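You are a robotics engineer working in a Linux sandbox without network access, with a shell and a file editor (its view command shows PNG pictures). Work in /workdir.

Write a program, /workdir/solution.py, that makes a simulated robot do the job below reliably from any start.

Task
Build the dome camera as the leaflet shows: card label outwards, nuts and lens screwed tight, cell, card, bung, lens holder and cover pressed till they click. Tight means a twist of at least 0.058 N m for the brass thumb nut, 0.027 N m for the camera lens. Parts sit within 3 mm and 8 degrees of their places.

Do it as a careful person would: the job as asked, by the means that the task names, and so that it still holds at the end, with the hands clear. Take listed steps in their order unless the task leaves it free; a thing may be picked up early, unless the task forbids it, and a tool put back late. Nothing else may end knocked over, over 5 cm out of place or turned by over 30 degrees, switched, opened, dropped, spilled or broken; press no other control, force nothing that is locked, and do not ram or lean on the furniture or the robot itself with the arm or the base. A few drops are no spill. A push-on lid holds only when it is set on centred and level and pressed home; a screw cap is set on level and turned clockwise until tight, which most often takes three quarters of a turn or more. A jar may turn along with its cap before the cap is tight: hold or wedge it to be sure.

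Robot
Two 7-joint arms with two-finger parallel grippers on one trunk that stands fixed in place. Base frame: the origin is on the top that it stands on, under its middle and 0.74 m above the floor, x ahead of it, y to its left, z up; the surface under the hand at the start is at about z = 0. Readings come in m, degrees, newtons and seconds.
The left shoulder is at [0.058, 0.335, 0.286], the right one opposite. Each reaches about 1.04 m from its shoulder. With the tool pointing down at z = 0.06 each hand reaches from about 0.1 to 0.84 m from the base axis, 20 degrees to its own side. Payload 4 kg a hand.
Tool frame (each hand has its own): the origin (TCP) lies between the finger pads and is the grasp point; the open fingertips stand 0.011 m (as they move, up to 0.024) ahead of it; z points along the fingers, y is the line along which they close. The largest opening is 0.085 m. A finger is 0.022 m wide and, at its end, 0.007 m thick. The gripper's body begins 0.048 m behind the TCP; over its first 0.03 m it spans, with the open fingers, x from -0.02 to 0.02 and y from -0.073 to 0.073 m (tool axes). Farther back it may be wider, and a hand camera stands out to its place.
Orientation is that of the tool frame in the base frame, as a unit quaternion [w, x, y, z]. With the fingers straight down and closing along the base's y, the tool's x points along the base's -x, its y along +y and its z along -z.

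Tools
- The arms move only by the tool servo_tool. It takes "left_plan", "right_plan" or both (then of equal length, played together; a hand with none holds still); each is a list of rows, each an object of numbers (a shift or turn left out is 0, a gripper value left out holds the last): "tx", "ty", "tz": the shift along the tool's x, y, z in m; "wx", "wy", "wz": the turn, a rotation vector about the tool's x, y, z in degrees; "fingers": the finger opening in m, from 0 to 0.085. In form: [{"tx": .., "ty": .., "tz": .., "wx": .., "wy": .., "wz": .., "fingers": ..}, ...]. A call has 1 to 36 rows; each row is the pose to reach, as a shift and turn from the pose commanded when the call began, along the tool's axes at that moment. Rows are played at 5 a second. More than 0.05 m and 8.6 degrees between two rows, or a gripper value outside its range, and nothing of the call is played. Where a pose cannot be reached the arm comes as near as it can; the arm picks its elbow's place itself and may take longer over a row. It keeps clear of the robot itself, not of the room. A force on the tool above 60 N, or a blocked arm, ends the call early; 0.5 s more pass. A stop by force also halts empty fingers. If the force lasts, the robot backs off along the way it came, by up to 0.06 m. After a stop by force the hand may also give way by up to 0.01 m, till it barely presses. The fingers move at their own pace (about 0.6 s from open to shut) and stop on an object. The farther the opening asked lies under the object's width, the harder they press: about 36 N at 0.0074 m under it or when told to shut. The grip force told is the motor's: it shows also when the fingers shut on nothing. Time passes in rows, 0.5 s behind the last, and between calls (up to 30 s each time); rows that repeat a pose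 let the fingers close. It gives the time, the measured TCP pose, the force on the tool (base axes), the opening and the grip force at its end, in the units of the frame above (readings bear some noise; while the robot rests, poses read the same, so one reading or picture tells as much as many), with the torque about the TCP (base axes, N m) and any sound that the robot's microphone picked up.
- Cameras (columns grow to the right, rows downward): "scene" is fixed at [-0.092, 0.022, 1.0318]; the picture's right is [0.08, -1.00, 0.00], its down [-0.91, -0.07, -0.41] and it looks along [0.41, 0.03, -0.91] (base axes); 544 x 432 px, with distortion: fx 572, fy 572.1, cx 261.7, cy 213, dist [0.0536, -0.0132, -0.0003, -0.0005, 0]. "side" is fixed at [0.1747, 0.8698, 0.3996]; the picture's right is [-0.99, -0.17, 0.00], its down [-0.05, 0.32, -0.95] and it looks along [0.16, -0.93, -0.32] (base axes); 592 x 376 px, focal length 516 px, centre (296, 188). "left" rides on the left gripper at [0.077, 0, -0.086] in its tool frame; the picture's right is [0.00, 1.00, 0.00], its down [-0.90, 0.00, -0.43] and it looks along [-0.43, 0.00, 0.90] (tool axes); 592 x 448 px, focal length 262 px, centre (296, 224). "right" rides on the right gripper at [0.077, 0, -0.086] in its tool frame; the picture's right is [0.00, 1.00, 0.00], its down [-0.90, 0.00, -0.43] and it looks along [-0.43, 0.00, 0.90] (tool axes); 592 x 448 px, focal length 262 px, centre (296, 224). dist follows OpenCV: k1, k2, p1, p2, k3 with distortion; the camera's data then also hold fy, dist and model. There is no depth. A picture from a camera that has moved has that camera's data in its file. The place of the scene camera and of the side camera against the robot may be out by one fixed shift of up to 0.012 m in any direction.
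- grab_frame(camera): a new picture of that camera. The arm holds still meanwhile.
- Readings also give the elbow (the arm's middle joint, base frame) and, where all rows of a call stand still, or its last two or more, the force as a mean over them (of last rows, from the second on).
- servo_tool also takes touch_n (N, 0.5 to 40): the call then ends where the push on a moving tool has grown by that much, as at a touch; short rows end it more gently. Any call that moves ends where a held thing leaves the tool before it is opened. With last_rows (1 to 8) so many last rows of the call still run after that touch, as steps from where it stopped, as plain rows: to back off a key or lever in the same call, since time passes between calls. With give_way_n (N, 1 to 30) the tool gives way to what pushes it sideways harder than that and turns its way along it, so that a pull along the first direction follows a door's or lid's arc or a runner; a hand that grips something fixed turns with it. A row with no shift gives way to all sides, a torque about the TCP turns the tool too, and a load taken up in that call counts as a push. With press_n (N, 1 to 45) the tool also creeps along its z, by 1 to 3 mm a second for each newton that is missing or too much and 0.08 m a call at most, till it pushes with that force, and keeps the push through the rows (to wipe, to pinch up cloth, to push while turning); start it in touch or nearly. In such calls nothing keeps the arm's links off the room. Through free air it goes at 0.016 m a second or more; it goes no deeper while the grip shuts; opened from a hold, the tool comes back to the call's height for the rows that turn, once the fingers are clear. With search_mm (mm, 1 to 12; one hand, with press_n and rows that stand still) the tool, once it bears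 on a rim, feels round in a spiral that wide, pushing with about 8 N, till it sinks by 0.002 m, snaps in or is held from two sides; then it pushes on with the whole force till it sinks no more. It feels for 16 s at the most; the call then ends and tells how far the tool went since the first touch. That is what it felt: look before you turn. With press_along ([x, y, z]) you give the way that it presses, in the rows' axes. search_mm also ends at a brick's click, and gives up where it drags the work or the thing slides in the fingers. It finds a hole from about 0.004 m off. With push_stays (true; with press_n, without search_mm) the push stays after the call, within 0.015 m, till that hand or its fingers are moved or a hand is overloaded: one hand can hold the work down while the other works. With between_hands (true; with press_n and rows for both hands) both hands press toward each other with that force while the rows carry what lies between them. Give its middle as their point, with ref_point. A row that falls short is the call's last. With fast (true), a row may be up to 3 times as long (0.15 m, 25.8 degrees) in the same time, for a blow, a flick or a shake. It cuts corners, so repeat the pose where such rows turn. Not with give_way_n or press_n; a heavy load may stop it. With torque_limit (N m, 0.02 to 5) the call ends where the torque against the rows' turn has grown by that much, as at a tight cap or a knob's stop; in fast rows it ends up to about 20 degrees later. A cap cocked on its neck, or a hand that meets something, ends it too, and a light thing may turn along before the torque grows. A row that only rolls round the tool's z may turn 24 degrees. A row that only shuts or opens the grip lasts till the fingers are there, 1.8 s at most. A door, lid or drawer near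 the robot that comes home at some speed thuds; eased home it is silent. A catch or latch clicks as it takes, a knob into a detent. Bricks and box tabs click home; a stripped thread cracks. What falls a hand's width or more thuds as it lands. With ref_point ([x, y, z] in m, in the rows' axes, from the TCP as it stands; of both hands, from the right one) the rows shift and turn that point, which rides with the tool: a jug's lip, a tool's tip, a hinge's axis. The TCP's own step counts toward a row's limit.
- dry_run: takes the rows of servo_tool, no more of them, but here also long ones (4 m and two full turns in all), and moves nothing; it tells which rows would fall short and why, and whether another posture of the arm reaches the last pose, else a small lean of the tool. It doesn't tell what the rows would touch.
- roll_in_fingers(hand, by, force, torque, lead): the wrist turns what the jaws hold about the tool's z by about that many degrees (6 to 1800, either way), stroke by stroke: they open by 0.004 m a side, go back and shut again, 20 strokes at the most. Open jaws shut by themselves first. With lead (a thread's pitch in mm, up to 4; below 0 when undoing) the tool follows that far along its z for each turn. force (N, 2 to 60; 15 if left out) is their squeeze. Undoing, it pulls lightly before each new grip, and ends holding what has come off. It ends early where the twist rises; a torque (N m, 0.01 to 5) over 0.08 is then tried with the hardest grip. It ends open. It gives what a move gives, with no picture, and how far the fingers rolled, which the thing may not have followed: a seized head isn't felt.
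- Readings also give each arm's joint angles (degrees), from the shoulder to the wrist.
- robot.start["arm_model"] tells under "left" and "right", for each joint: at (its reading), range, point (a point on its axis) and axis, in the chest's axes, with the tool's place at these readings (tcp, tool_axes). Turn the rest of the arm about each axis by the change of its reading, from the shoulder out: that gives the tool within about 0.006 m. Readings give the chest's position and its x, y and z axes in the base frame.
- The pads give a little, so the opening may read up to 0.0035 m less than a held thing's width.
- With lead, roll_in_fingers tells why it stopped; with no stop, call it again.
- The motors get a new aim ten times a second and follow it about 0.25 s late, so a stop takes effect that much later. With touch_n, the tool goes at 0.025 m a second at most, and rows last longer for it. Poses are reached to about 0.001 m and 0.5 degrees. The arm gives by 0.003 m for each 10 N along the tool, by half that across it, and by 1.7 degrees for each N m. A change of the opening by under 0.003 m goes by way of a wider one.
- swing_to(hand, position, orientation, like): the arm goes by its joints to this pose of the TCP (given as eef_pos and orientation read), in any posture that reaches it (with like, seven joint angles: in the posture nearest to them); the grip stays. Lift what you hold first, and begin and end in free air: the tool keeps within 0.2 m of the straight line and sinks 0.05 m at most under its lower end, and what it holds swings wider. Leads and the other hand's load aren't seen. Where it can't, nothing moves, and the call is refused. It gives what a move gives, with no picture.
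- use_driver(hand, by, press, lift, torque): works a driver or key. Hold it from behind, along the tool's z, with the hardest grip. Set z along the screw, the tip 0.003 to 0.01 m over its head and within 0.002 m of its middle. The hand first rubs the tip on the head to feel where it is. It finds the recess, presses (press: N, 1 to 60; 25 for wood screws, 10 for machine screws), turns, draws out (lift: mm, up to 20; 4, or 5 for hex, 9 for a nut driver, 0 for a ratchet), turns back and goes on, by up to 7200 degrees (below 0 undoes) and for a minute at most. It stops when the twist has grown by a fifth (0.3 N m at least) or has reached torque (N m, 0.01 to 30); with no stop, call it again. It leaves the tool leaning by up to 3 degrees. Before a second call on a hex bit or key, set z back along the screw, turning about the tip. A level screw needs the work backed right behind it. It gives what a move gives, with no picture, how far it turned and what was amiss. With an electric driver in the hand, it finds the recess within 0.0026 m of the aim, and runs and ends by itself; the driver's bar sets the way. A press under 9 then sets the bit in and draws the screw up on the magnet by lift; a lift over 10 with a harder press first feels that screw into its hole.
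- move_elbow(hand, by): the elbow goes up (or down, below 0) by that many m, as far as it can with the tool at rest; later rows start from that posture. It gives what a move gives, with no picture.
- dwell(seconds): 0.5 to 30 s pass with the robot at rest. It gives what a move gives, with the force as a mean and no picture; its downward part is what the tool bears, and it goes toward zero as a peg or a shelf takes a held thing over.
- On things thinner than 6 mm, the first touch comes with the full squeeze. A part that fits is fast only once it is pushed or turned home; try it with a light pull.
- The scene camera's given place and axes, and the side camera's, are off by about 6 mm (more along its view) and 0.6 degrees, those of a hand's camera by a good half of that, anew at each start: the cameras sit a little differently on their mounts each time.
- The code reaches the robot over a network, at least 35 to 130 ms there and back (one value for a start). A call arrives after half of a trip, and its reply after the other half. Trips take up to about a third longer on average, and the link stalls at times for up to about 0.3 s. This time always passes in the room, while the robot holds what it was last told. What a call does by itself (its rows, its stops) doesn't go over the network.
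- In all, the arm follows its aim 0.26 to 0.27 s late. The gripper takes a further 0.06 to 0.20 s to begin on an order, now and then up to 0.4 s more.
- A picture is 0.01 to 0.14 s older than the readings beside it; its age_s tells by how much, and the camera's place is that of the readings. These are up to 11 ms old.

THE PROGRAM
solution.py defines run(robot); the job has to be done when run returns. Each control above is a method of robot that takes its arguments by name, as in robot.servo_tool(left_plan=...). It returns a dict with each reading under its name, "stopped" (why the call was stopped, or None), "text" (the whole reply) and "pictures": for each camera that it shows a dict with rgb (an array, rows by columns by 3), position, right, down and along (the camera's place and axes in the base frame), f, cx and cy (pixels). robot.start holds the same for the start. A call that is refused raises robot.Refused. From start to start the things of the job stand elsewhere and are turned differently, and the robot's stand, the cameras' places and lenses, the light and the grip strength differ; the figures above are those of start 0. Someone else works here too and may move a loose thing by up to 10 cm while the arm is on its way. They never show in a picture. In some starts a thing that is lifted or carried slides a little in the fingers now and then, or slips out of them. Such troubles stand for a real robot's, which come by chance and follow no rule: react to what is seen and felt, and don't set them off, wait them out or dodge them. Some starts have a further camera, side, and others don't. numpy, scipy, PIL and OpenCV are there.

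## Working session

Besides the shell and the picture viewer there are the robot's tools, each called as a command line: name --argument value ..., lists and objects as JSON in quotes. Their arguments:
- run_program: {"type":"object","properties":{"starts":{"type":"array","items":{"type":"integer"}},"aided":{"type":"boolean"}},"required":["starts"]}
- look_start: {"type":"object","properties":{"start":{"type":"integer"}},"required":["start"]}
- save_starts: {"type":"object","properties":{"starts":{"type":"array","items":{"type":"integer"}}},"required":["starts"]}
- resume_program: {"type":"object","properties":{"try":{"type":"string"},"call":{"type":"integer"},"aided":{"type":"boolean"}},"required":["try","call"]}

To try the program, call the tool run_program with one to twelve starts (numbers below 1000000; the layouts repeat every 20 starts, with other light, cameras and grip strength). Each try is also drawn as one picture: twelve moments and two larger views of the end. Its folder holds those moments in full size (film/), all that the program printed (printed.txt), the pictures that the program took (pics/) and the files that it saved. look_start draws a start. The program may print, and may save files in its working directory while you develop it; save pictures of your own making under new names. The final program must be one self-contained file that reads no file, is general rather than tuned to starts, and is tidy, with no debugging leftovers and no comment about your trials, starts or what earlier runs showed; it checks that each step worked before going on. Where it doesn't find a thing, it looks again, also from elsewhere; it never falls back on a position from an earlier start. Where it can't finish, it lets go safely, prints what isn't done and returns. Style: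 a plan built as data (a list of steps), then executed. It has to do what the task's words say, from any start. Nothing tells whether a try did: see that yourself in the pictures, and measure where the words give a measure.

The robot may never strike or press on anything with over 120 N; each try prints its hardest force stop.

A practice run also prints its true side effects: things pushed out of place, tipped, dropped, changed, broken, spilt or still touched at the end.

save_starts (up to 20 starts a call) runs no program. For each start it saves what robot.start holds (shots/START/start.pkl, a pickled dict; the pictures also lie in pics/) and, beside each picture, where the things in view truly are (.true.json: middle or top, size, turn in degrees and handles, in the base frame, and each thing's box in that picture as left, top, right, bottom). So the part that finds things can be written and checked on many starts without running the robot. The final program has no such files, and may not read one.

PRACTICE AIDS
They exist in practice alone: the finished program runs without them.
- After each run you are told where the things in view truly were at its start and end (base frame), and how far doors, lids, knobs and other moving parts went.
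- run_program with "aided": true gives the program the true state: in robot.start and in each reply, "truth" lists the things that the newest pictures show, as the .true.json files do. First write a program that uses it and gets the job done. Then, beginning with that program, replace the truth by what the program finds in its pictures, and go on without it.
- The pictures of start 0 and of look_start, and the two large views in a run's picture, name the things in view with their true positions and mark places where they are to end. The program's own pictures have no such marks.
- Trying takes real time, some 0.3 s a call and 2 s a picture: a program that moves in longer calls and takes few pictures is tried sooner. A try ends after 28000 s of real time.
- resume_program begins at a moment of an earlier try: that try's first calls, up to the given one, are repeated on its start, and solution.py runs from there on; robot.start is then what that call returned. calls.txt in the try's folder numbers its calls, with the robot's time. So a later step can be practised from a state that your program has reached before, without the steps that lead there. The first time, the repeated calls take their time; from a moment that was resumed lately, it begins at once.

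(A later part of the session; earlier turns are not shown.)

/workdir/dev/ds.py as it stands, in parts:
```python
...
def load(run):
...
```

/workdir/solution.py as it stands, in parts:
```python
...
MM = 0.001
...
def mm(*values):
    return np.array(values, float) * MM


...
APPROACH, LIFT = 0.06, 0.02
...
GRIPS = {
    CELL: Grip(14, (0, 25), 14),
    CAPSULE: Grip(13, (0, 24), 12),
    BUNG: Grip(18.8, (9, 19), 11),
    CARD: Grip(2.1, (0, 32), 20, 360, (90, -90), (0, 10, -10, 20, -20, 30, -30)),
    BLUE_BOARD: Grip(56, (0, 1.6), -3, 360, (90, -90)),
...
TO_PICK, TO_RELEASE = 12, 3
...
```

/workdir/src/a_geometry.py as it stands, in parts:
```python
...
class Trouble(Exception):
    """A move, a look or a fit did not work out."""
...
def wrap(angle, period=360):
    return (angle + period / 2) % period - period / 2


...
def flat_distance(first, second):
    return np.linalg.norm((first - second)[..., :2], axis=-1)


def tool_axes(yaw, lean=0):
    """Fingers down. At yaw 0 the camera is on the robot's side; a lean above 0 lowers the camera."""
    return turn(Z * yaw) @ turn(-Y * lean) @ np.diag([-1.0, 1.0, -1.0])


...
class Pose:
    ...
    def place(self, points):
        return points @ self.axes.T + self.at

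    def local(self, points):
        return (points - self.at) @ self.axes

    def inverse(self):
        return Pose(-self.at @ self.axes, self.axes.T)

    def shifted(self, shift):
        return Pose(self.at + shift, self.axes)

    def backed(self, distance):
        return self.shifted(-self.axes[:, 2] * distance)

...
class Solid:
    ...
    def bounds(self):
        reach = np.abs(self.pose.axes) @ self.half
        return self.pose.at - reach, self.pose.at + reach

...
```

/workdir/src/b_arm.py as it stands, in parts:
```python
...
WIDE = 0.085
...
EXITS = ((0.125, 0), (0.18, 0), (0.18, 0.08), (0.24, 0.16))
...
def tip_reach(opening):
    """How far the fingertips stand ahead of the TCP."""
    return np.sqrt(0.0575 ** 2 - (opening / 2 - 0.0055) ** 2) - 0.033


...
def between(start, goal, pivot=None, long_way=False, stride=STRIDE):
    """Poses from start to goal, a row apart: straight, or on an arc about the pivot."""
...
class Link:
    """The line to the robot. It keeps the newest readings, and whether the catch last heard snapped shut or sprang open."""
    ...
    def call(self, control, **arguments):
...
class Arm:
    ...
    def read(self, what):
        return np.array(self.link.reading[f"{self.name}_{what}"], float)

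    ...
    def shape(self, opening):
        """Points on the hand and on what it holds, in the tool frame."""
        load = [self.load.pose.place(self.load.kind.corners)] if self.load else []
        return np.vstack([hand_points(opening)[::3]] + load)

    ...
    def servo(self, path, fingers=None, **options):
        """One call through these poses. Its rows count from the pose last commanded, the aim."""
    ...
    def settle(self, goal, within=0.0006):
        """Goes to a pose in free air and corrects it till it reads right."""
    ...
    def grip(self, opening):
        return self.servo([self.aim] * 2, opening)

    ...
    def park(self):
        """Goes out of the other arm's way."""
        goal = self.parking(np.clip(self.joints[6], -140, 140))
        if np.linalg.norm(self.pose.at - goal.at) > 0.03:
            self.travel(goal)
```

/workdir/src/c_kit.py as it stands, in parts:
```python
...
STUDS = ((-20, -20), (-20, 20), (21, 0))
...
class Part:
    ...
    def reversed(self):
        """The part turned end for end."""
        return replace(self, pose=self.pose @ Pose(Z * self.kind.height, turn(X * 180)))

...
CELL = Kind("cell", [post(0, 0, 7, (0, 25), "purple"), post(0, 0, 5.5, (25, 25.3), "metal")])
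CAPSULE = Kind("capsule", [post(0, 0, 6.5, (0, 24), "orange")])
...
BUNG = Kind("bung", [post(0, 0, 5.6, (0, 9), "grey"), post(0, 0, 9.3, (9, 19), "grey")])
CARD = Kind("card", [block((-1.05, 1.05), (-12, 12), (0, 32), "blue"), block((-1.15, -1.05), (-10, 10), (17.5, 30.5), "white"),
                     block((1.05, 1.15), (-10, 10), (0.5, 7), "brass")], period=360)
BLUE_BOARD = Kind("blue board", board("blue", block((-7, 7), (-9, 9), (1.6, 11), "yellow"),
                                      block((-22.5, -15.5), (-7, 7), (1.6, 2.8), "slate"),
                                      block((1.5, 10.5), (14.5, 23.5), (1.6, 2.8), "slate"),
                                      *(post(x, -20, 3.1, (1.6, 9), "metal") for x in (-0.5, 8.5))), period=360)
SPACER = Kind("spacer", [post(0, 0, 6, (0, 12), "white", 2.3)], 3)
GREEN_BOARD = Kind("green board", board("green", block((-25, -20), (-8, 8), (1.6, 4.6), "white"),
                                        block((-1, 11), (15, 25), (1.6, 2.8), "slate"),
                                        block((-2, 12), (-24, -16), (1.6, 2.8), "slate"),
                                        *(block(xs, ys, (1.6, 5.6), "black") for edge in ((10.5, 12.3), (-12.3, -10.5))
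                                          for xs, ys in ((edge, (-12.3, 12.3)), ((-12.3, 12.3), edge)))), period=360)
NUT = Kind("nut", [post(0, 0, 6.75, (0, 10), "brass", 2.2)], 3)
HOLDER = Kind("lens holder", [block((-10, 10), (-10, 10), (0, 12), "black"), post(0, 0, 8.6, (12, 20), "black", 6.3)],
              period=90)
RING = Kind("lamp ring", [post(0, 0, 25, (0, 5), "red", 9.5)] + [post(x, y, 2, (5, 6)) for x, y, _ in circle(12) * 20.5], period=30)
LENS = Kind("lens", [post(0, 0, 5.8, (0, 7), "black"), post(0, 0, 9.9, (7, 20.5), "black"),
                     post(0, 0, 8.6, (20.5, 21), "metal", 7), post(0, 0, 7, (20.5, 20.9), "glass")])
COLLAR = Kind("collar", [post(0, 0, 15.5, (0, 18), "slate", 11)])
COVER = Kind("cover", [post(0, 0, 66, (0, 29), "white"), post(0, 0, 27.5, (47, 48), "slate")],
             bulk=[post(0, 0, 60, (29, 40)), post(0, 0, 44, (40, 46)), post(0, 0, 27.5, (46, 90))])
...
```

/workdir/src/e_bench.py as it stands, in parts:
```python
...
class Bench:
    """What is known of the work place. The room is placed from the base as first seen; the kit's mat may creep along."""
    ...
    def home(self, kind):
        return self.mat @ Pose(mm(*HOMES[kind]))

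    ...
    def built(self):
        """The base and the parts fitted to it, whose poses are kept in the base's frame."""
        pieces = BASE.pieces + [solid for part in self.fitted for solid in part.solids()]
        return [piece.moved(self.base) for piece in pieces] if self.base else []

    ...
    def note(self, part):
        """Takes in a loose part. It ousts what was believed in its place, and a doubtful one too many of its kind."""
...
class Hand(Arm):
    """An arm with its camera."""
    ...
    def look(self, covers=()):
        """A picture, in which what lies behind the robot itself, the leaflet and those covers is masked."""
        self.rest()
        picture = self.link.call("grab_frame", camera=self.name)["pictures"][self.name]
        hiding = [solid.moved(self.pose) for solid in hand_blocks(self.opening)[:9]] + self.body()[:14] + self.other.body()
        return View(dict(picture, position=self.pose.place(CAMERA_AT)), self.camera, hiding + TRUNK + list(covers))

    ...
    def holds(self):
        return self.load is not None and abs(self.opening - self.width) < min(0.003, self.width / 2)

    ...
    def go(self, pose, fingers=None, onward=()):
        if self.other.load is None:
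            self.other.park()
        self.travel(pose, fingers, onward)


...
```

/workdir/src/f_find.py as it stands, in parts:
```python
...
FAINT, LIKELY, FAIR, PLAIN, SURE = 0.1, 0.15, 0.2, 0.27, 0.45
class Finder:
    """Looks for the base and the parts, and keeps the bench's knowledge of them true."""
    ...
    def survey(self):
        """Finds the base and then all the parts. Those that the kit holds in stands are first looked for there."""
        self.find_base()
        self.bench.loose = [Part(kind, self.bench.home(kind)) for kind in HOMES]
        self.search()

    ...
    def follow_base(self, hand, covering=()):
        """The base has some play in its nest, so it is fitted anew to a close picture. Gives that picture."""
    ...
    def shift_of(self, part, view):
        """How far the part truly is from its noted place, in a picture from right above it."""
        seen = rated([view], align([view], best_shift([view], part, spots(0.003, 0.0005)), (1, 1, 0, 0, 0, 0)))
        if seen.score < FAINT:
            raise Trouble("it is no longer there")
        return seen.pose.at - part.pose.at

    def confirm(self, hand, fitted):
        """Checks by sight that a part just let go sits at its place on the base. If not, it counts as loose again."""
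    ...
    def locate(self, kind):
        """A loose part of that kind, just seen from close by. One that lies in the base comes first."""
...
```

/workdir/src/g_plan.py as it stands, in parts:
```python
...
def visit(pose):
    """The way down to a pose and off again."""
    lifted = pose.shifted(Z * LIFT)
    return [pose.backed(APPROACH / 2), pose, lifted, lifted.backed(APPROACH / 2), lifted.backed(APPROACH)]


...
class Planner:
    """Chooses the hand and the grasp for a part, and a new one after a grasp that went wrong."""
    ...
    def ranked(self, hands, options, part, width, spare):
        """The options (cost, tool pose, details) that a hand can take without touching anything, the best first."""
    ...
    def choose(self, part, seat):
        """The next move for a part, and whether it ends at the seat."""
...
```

```bash
cd /workdir && cat > src/h_build.py <<'E'


# ---------------------------------------------------------------- building

CARRY_Z = 0.05
ARM_GIVE = 0.00015


@dataclass
class Step:
    """A part goes to its place on the base (mm).

    The heights (mm) are those of its foot: where it meets its socket, where a light push leaves it, and where it ends.
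    It is left lying, pressed till it clicks, or screwed on a thread of some pitch (mm) till the twist (N m) is reached.
    The fingertips can press on it at the opening of its rim (mm).
    """
    kind: Kind
    place: tuple
    mouth: float
    rest: float
    height: float
    clicks: bool = False
    pitch: float = 0.0
    twist: float = 0.0
    rim: float = 0.0

    @property
    def seat(self):
        return Pose(mm(*self.place, self.height))


class Builder:
    """Carries out the steps."""

    def __init__(self, robot):
        self.link, self.bench = Link(robot), Bench()
        self.hands = left, right = [Hand(self.link, name, self.bench) for name in ("left", "right")]
        left.other, right.other = right, left
        self.finder, self.planner = Finder(self.hands, self.bench), Planner(self.hands, self.bench)
        self.done = []

    def do(self, step):
        """Carries out one step. After a mishap the part is looked for and taken up anew."""
        self.link.latched &= not step.clicks
        self.planner.spoilt.clear()
        for _ in range(10):
            part, move = self.finder.locate(step.kind), None
            try:
                goal = self.seated(part, step)
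                if goal is not None and not step.twist:
                    return self.finish_in_place(part, step, goal)
                move, direct = self.planner.choose(part, self.bench.base.inverse() @ part.pose if goal else step.seat)
                if goal and direct:
                    self.take(move)
                    return self.finish(move.hand, step, goal)
                self.take(move)
                self.lift(move.hand)
                if not direct:
                    self.set_down(move.hand, self.bench.base @ move.goal)
                    continue
                move = self.hand_over(move) if move.relay else move
                self.insert(move.hand, step, move.goal)
                return self.finish(move.hand, step, move.goal)
            except Trouble as trouble:
                print(f"Trying the {step.kind.name} again: {trouble}.")
                part.score = min(part.score, FAIR)
                if move:
                    self.planner.spoilt.append(move)
                    self.recover(move)
        raise Trouble(f"the {step.kind.name} does not go into its place")

    def seated(self, part, step):
        """The seat in which the part already is, in the base's frame, or None."""
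        pose = self.bench.base.inverse() @ part.pose
        seat = min((step.seat @ spin for spin in GRIPS[part.kind].spins), key=lambda seat: abs(wrap(seat.yaw - pose.yaw)))
        square = part.kind.period < 90 or abs(wrap(seat.yaw - pose.yaw)) < 6
        return seat if square and pose.tilt < 7 and flat_distance(pose.at, seat.at) < 0.0025 and pose.at[2] < (step.rest + 3) * MM else None

    def take(self, move):
        """Closes the fingers on the part."""
        hand, part, width = move.hand, move.part, move.hold.width
        opening, grasp = min(WIDE, width + move.spare), move.grasp
        hand.go(grasp.backed(APPROACH), opening, visit(grasp))
        above = tip_reach(opening) + 0.006 - grasp.local(part.pose.place(part.kind.corners))[:, 2].min()
        hand.move(grasp.backed(above), opening)
        if part.kind is not COVER and width > 0.005:
            grasp = grasp.shifted(self.finder.shift_of(part, hand.look()))
        hand.settle(grasp.backed(above))
        hand.servo(between(hand.aim, grasp), touch_n=4)
        if np.linalg.norm(hand.pose.at - grasp.at) > 0.003:
            raise Trouble("the fingers met something")
        hand.settle(grasp)
        if move.hold.scrapes:
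            hand.grip(width + 0.004)
            hand.servo([hand.aim.backed(-depth * MM) for depth in (0.5, 1, 1.5, 2)], touch_n=1.5)
        hand.grip(0)
        if abs(hand.opening - width) > min(0.004, width / 2):
            self.bench.empty_grasps.append(part)
            raise Trouble("it is not between the fingers")
        self.bench.loose = [other for other in self.bench.loose if other is not part]
        hand.width = hand.opening
        hand.load = Part(part.kind, move.hold.pose.inverse().shifted(hand.pose.local(grasp.at) * [1, 0, 1]))

    def check_load(self, hand):
        if not hand.holds():
            raise Trouble("it slipped out of the fingers")

    def lift(self, hand, rise=LIFT):
        """Draws the held part straight up, and then back till it is clear of what lies about."""
        raised = hand.pose.shifted(Z * rise)
        hand.servo(between(hand.aim, raised), touch_n=12)
        self.check_load(hand)
        if hand.pose.at[2] < raised.at[2] - 0.005:
            raise Trouble("it is stuck")
        lowest = hand.pose.place(hand.shape(hand.opening))[:, 2].min()
        hand.move(hand.aim.backed(np.clip((lowest - CARRY_Z) / hand.aim.axes[2, 2], 0.005, APPROACH)))

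    def bring(self, hand, goal, rise):
        """Carries the held part to that far above its goal."""
        last = goal @ hand.load.pose.inverse()
        hand.go(last.shifted(Z * rise), onward=visit(last))
        self.check_load(hand)

    def hand_over(self, move):
        """Passes the held part to the other hand. Gives the move with which that hand goes on."""
        giver, relay = move.hand, move.relay
        self.bring(giver, relay.part.pose, 0)
        giver.settle(giver.aim)
        self.take(relay)
        giver.load = None
        giver.grip(move.hold.width + TO_PICK)
        giver.move(giver.aim.backed(APPROACH))
        self.check_load(relay.hand)
        return relay

    def lower(self, hand, goal, start):
        """Lowers the held part from that far above its goal till it bears on something."""
        last = goal @ hand.load.pose.inverse()
        hand.settle(last.shifted(Z * start), 0.0003)
        hand.servo([last.shifted(Z * rise) for rise in np.linspace(start, -0.004, int(start / 0.002) + 3)[1:]], touch_n=3)
        self.check_load(hand)

    def press(self, hand, force, rows=8, **options):
        """Presses straight down, and gives way to any load from the side."""
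        side = hand.read("wrist_force") * [1, 1, 0]
        eased = hand.aim.shifted(side * ARM_GIVE * (np.linalg.norm(side) > 3 and not options))
        return hand.servo([eased] * rows, press_n=force, press_along=(-hand.aim.axes[2]).tolist(), **options)

    def insert(self, hand, step, goal):
        """Brings the held part to its socket and feels it in."""
        top = max(solid.bounds[1][2] for solid in self.bench.built())
        self.bring(hand, self.bench.base @ goal, top + 0.011 - goal.at[2])
        self.finder.follow_base(hand)
        self.lower(hand, self.bench.base @ goal, (step.mouth + 5 - step.height) * MM)
        if hand.foot < (step.mouth - 2) * MM:
            self.press(hand, 6, 6)
        sank = False
        for search in (3, 5):
            self.check_load(hand)
            if hand.foot < (step.rest + (5 if sank else 2)) * MM or step.clicks and self.link.latched:
                return
            sank = "sank" in str(self.press(hand, 6, 5, search_mm=search)["stopped"]) and hand.foot < (step.mouth - 2) * MM
        self.check_load(hand)
        if hand.foot > (step.mouth - 2 if step.clicks else min(step.mouth - 2, step.rest + 5)) * MM:
            raise Trouble("it does not find its socket")

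    def release(self, hand, spare):
        """Takes the weight off, lets go and withdraws. Gives the part as it was left."""
        self.press(hand, 1, 6)
        part, hand.load = Part(hand.load.kind, hand.pose @ hand.load.pose, SURE, True), None
        hand.grip(hand.width + spare + 0.007 * (part.kind is COVER) + 0.0006)
        hand.move(hand.aim.backed(APPROACH))
        return part

    def set_down(self, hand, goal):
        """Sets the held part down on the mat, or where it came from."""
        self.bring(hand, goal, 0.04)
        self.lower(hand, goal, 0.02)
        if hand.foot > goal.at[2] + 0.004:
            self.press(hand, 6, 5, search_mm=3)
        self.bench.note(self.release(hand, TO_SQUEEZE_IN))

    def recover(self, move):
        """After a mishap: a part still held goes back, the hands come clear, and a part that fell is looked for."""
        origin = self.bench.home(CARD) if move.part.pose.at[2] > 0.06 else move.grasp @ move.hold.pose.inverse()
        trail = np.vstack([np.linspace(move.grasp.at, hand.pose.at, 8) for hand in self.hands if hand.load] + [move.grasp.at])
        for hand in (move.hand.other, move.hand):
            with suppress(Trouble):
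                if hand.holds() and hand is move.hand:
                    self.lift(hand, max(0.01, 0.075 - hand.foot))
                    self.set_down(hand, origin)
            self.let_go(hand)
        self.finder.search(trail)

    def let_go(self, hand):
        """Lowers what is held onto whatever is under it, and brings the open hand up clear."""
        with suppress(Trouble):
            if hand.holds():
                hand.servo(between(hand.aim, hand.aim.shifted(-Z * hand.foot)), touch_n=3)
                self.bench.note(self.release(hand, TO_RELEASE))
        hand.load = None
        with suppress(Trouble):
            if hand.pose.at[2] < EXITS[0][0] - 0.02:
                hand.grip(hand.opening + TO_RELEASE * (hand.read("finger_force") > 5))
                hand.move(hand.aim.backed(APPROACH))

    def finish(self, hand, step, goal):
        """Makes the held part fast in its seat, lets go and checks it."""
        part = Part(step.kind, goal)
        if step.twist:
            self.screw(hand, step, goal)
        else:
            for force in (8, 13, 18) * step.clicks:
                if not self.link.latched:
                    self.press(hand, force)
            self.release(hand, TO_RELEASE)
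        if step.clicks:
            self.click(hand, step, part)
        else:
            self.finder.confirm(hand, part)
        self.accept(step, part)

    def finish_in_place(self, part, step, goal):
        """The part is found in its seat, so that it needs a push at the most."""
        if step.clicks:
            self.click(None, step, Part(step.kind, goal))
        self.bench.loose = [other for other in self.bench.loose if other is not part]
        self.accept(step, Part(step.kind, goal))

    def accept(self, step, part):
        """Counts the part as fitted. If a catch under it has sprung open meanwhile, that is pressed home again."""
        self.bench.fitted.append(part)
        self.done.append(step)
        if not self.link.latched:
            with suppress(Trouble):
                self.push(next(step for step in reversed(self.done) if not step.twist), (3, 8, 15))

    def click(self, hand, step, part):
        if not self.link.latched:
            self.bench.note(Part(step.kind, self.bench.base @ part.pose, SURE, True))
            self.push(step, (12, 20, 30, 40))
            if not self.link.latched:
                raise Trouble("it does not click")
            self.bench.loose = [other for other in self.bench.loose if other.kind is not step.kind]

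    def push(self, step, forces):
        """Presses on the step's part with the fingertips, ever harder, till a catch snaps."""
        top = self.bench.base.place(mm(*step.place, step.rest) + Z * step.kind.height)
        poses = [Pose(top + Z * 0.003, tool_axes(yaw)).backed(tip_reach(step.rim * MM)) for yaw in range(0, 360, 15)]
        for hand, pose, _ in self.planner.ranked(self.hands, [(0, pose, None) for pose in poses], None, step.rim * MM, 0):
            hand.go(pose.backed(APPROACH), step.rim * MM, visit(pose))
            hand.settle(pose.backed(0.003))
            hand.servo([pose.backed(-depth * MM) for depth in range(-1, 11, 2)], touch_n=2)
            for force in forces:
                if not self.link.latched:
                    self.press(hand, force)
            self.press(hand, 1, 6)
            hand.move(hand.aim.backed(APPROACH))
            return

    def screw(self, hand, step, goal):
        """Turns the part on its thread till it is tight. A stop that comes early has to come twice."""
        self.press(hand, 2, 6)
        opening, hand.load = hand.opening + 0.008, None
        expected, rolled, stops = 360 * (step.rest - step.height) / step.pitch, 0, 0
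        for _ in range(9):
            reply = self.link.call("roll_in_fingers", hand=hand.name, by=720, force=20, torque=step.twist, lead=step.pitch)
            hand.aim, why = hand.pose, str(reply["stopped"])
            rolled += reply.get("fingers rolled", 0)
            stops = stops + 1 if "twist" in why else 0
            if stops > (rolled < 0.85 * expected) or "nothing" in why:
                break
            if "held" not in why:
                hand.settle(Pose(np.r_[self.bench.base.place(goal.at)[:2], hand.aim.at[2]], tool_axes(hand.aim.yaw)))
        hand.grip(opening)
        hand.move(hand.aim.backed(APPROACH))
        if not stops:
            self.bench.note(Part(step.kind, self.bench.base @ goal, SURE, True))
            raise Trouble("it does not come tight")

    def withdraw(self):
        for hand in self.hands:
            self.let_go(hand)
        for hand in self.hands:
            with suppress(Trouble):
                hand.park()


PLAN = [
    Step(CELL, (6, -45.3), 24, 15, 14, clicks=True),
    Step(CAPSULE, (6, 45.3), 23.5, 14, 14),
    Step(BUNG, (45.2, -22), 23.5, 18.5, 16.3, clicks=True),
    Step(CARD, (-46.6, 0), 29, 16, 16, clicks=True),
    Step(BLUE_BOARD, (0, 0), 43, 20, 20),
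    *(Step(SPACER, stud, 43, 21.7, 21.7) for stud in STUDS),
    Step(GREEN_BOARD, (0, 0), 43, 33.6, 33.6),
    *(Step(NUT, stud, 43, 39.2, 35.2, pitch=0.8, twist=0.12) for stud in STUDS),
    Step(HOLDER, (0, 0), 39.2, 35.2, 35.2, clicks=True),
    Step(RING, (0, 0), 55.2, 47.3, 47.3, rim=36),
    Step(LENS, (0, 0), 54, 50.3, 48.2, pitch=0.5, twist=0.07),
    Step(COLLAR, (0, 0), 69.2, 53, 53, rim=22),
    Step(COVER, (0, 0), 22.5, 15.3, 14, clicks=True),
]


def run(robot):
    builder = Builder(robot)
    try:
        builder.finder.survey()
        for step in PLAN:
            builder.do(step)
        print("The dome camera is built.")
    except Exception as trouble:
        print(f"Stopped, because {trouble}. Not fitted: {', '.join(step.kind.name for step in PLAN[len(builder.done):])}.")
    builder.withdraw()
E
./lx 016_start1 "STEP 14" 50
```

```text
# === STEP 14 lens call 595 t 1454.7
# identify 2 views: lens [ 411.8 -235.8 18.5] tilt 0 yaw 0.0 s 0.67 ERR [-0.2 0.2 -0.5] true tilt 0 yaw -166
# to_seat left grasp [ 411.8 -235.8 42.3] yaw 90 tilt 0 goal [ 0. 0. 48.2] yaw 90
# shift_of [0.2 0.2 0. ] score 0.59 ERR [ 0. 0.4 -0.5] true tilt 0 yaw -166
608 t1474 l 1 touch_n: 4 p [ 411.5 -235.3 42. ] yaw 90.0 tilt 0.3 F [-0.6, -0.6, 0.3] Tz -0.03 op 32.7 g 0 
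611 t1478 l 1 touch_n: 12 p [ 412. -235.2 62.3] yaw 90.0 tilt 0.2 F [0.7, -0.5, 0.4] Tz -0.01 op 19.4 g 37 
# pick width 19.4 foot 88.7
# follow_base [269.9 -19. 0. ] yaw -0.49 score 0.38 ERR [ -6.1 -0. -26. ] true tilt 0 yaw -90
617 t1486 l 2 press_n: 1 p [269.8 -18.6 92.2] yaw 89.5 tilt 0.2 F [0.1, 0.0, 0.2] Tz 0.01 op 19.4 g 37 
618 t1487 l 2 press_n: 1 p [269.9 -18.9 91.1] yaw 89.5 tilt 0.2 F [0.1, -0.4, 0.1] Tz 0.03 op 19.4 g 37 
619 t1488 l 2 press_n: 1 p [270. -19. 91.3] yaw 89.5 tilt 0.2 F [0.1, -0.1, -1.7] Tz 0.01 op 19.4 g 36 
620 t1489 l 2 press_n: 1 p [269.8 -18.9 90.3] yaw 89.5 tilt 0.2 F [-0.1, 0.5, -0.8] Tz -0.02 op 19.4 g 37 
621 t1490 l 2 press_n: 1 p [269.7 -18.8 89.2] yaw 89.5 tilt 0.2 F [-0.9, 0.7, -0.1] Tz -0.01 op 19.4 g 37 
622 t1491 l 2 press_n: 1 p [269.9 -19. 89.1] yaw 89.5 tilt 0.2 F [0.7, -0.3, 2.1] Tz -0.01 op 19.4 g 37 
623 t1492 l 2 press_n: 1 p [269.8 -18.8 89. ] yaw 89.5 tilt 0.2 F [0.7, 0.2, 1.1] Tz 0.01 op 19.4 g 37 
624 t1493 l 2 press_n: 1 p [269.8 -18.6 87.8] yaw 89.5 tilt 0.2 F [0.9, -0.4, 0.3] Tz 0.01 op 19.4 g 37 
625 t1494 l 2 press_n: 1 p [269.8 -18.6 87.6] yaw 89.5 tilt 0.2 F [-0.7, 0.7, -0.3] Tz 0.0 op 19.4 g 37 
# follow_base [269.6 -18.6 0. ] yaw -0.49 score 0.43 ERR [ -6.4 0.4 -26. ] true tilt 0 yaw -90
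631 t1505 roll_ l 0 by: 90, force: 2, torque: 0.06, lead: 0.5 p [270.3 -18.9 84.5] yaw 59.0 tilt 0.1 F [-0.6, 0.0, 0.9] Tz 0.02 op 19.4 g 37 it has come off its thread and is still held hear
634 t1509 l 5 touch_n: 3 p [269.6 -19.1 76. ] yaw 59.0 tilt 0.2 F [0.2, 0.1, 0.5] Tz 0.02 op 36.7 g 0 S4: touch heard: snap, S4: "touch"
635 t1511 l 6 press_n: 4 p [269.7 -19.1 76. ] yaw 59.0 tilt 0.2 F [-0.3, 1.7, 5.5] Tz 0.0 op 36.7 g 0 
636 t1512 l 6 press_n: 1 p [269.6 -19.1 76. ] yaw 59.0 tilt 0.1 F [0.1, -0.1, 3.1] Tz 0.04 op 36.7 g 0 
640 t1523 roll_ l 0 by: 90, force: 2, torque: 0.06, lead: 0.5 p [269.9 -18.6 84.5] yaw -30.7 tilt 0.2 F [-0.5, -0.3, 1.4] Tz 0.0 op 29.6 g 0 heard: pop, fingers rolled: 90.0, strokes: 2
643 t1526 l 5 touch_n: 3 p [269.3 -18.9 76. ] yaw -30.9 tilt 0.3 F [-0.6, -0.5, 0.7] Tz 0.0 op 36.5 g 0 S4: touch heard: snap, S4: "touch"
644 t1528 l 6 press_n: 4 p [269.4 -19. 76. ] yaw -30.7 tilt 0.3 F [0.4, 2.2, 5.4] Tz -0.01 op 36.5 g 1 
645 t1530 l 6 press_n: 1 p [269.4 -19. 76. ] yaw -30.7 tilt 0.3 F [0.0, 0.5, 2.2] Tz 0.02 op 36.5 g 0 
650 t1537 roll_ l 0 by: 180, force: 4, torque: 0.06, lead: 0.5 p [270.2 -19.3 84.1] yaw -61.3 tilt 0.1 F [0.0, 0.1, 1.0] Tz -0.02 op 19.5 g 37 it has come off its thread and is still held he
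653 t1541 l 5 touch_n: 3 p [269.7 -18.9 76.1] yaw -61.3 tilt 0.0 F [0.2, 0.8, 0.0] Tz 0.01 op 36.7 g 0 S4: touch heard: snap, S4: "touch"
654 t1543 l 6 press_n: 4 p [269.7 -18.8 76.1] yaw -61.3 tilt 0.1 F [-0.1, 1.2, 3.1] Tz -0.01 op 36.7 g 0 
655 t1544 l 6 press_n: 1 p [269.7 -18.8 76.1] yaw -61.3 tilt 0.1 F [-0.2, 0.5, 1.7] Tz 0.01 op 36.7 g 0 
658 t1559 roll_ l 0 by: 180, force: 4, torque: 0.06, lead: 0.5 p [269.6 -18.3 83.7] yaw 88.7 tilt 0.3 F [-0.5, 0.5, -0.8] Tz 0.0 op 19.6 g 37 it has come off its thread and is still held hea
661 t1563 l 5 touch_n: 3 p [270.3 -19.1 76.1] yaw 88.8 tilt 0.3 F [-0.2, -0.7, 0.5] Tz -0.01 op 36.5 g 0 S4: touch heard: snap, S4: "touch"
662 t1565 l 6 press_n: 4 p [270.2 -19.2 76.1] yaw 88.8 tilt 0.2 F [0.5, 1.4, 4.8] Tz -0.03 op 36.5 g 0 
663 t1567 l 6 press_n: 1 p [269.2 -19. 75.8] yaw 88.8 tilt 0.2 F [0.0, 0.4, 2.7] Tz -0.07 op 36.5 g 0 
667 t1574 roll_ l 0 by: 180, force: 8, torque: 0.06, lead: 0.5 p [269.5 -18.5 83.8] yaw 58.2 tilt 0.3 F [-0.8, 0.8, 0.8] Tz -0.01 op 19.6 g 36 it has come off its thread and is still held he
670 t1577 l 5 touch_n: 3 p [270.9 -19.5 75.8] yaw 58.0 tilt 0.3 F [-0.7, 0.1, 0.0] Tz -0.01 op 36.5 g 0 S4: touch heard: snap, S4: "touch"
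671 t1579 l 6 press_n: 4 p [271. -19.6 75.8] yaw 58.2 tilt 0.3 F [-0.3, 1.3, 2.6] Tz 0.01 op 36.5 g 0 
672 t1581 l 6 press_n: 1 p [271. -19.6 75.8] yaw 58.0 tilt 0.3 F [-1.4, 0.1, 3.5] Tz 0.02 op 36.5 g 0 
676 t1588 roll_ l 0 by: 180, force: 8, torque: 0.06, lead: 0.5 p [269.6 -18.6 84.5] yaw 17.5 tilt 0.0 F [1.0, -0.7, 0.4] Tz -0.01 op 19.5 g 37 it has come off its thread and is still held he
679 t1592 l 5 touch_n: 3 p [270.2 -19.1 76. ] yaw 17.4 tilt 0.0 F [0.1, -0.2, 0.1] Tz -0.03 op 36.2 g 0 S4: touch heard: snap, S4: "touch"
680 t1593 l 6 press_n: 4 p [270.3 -19.2 76. ] yaw 17.4 tilt 0.0 F [0.2, 1.3, 2.7] Tz 0.01 op 36.2 g 0 
681 t1595 l 6 press_n: 1 p [270.3 -19.1 76. ] yaw 17.4 tilt 0.0 F [-0.5, 0.0, 1.7] Tz -0.01 op 36.2 g 0 
684 t1602 roll_ l 0 by: 180, force: 15, torque: 0.06, lead: 0.5 p [269.9 -19.4 83.6] yaw -23.2 tilt 0.2 F [-0.1, -0.3, -0.6] Tz 0.0 op 19.8 g 37 it has come off its thread and is still held 
687 t1605 l 5 touch_n: 3 p [270.2 -17.8 76. ] yaw -23.3 tilt 0.2 F [-0.2, 0.1, 0.2] Tz -0.03 op 36.4 g 0 S4: touch heard: snap, S4: "touch"
688 t1607 l 6 press_n: 4 p [270. -18.7 76.1] yaw -23.3 tilt 0.2 F [-0.8, 1.6, 5.9] Tz 0.0 op 36.4 g 0 
689 t1609 l 6 press_n: 1 p [270. -18.6 76.1] yaw -23.3 tilt 0.3 F [-0.9, 0.0, -0.8] Tz -0.01 op 36.4 g 0 
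692 t1628 roll_ l 0 by: 180, force: 15, torque: 0.06, lead: 0.5 p [270. -18.5 84.3] yaw -83.1 tilt 0.3 F [0.6, -0.3, -0.4] Tz 0.01 op 29.0 g 0 heard: pop, fingers rolled: 180.0, strokes: 2
695 t1631 l 5 touch_n: 3 p [269.5 -18.7 76. ] yaw -83.1 tilt 0.2 F [0.1, 1.2, -0.3] Tz 0.04 op 36.5 g 0 S4: touch heard: snap, S4: "touch"
696 t1633 l 6 press_n: 4 p [269.4 -18.8 76. ] yaw -83.1 tilt 0.1 F [-0.6, 1.0, 4.7] Tz 0.01 op 36.5 g 0 
697 t1634 l 6 press_n: 1 p [269.5 -18.8 76. ] yaw -83.1 tilt 0.2 F [0.1, 0.5, 3.0] Tz 0.01 op 36.5 g 0 
```

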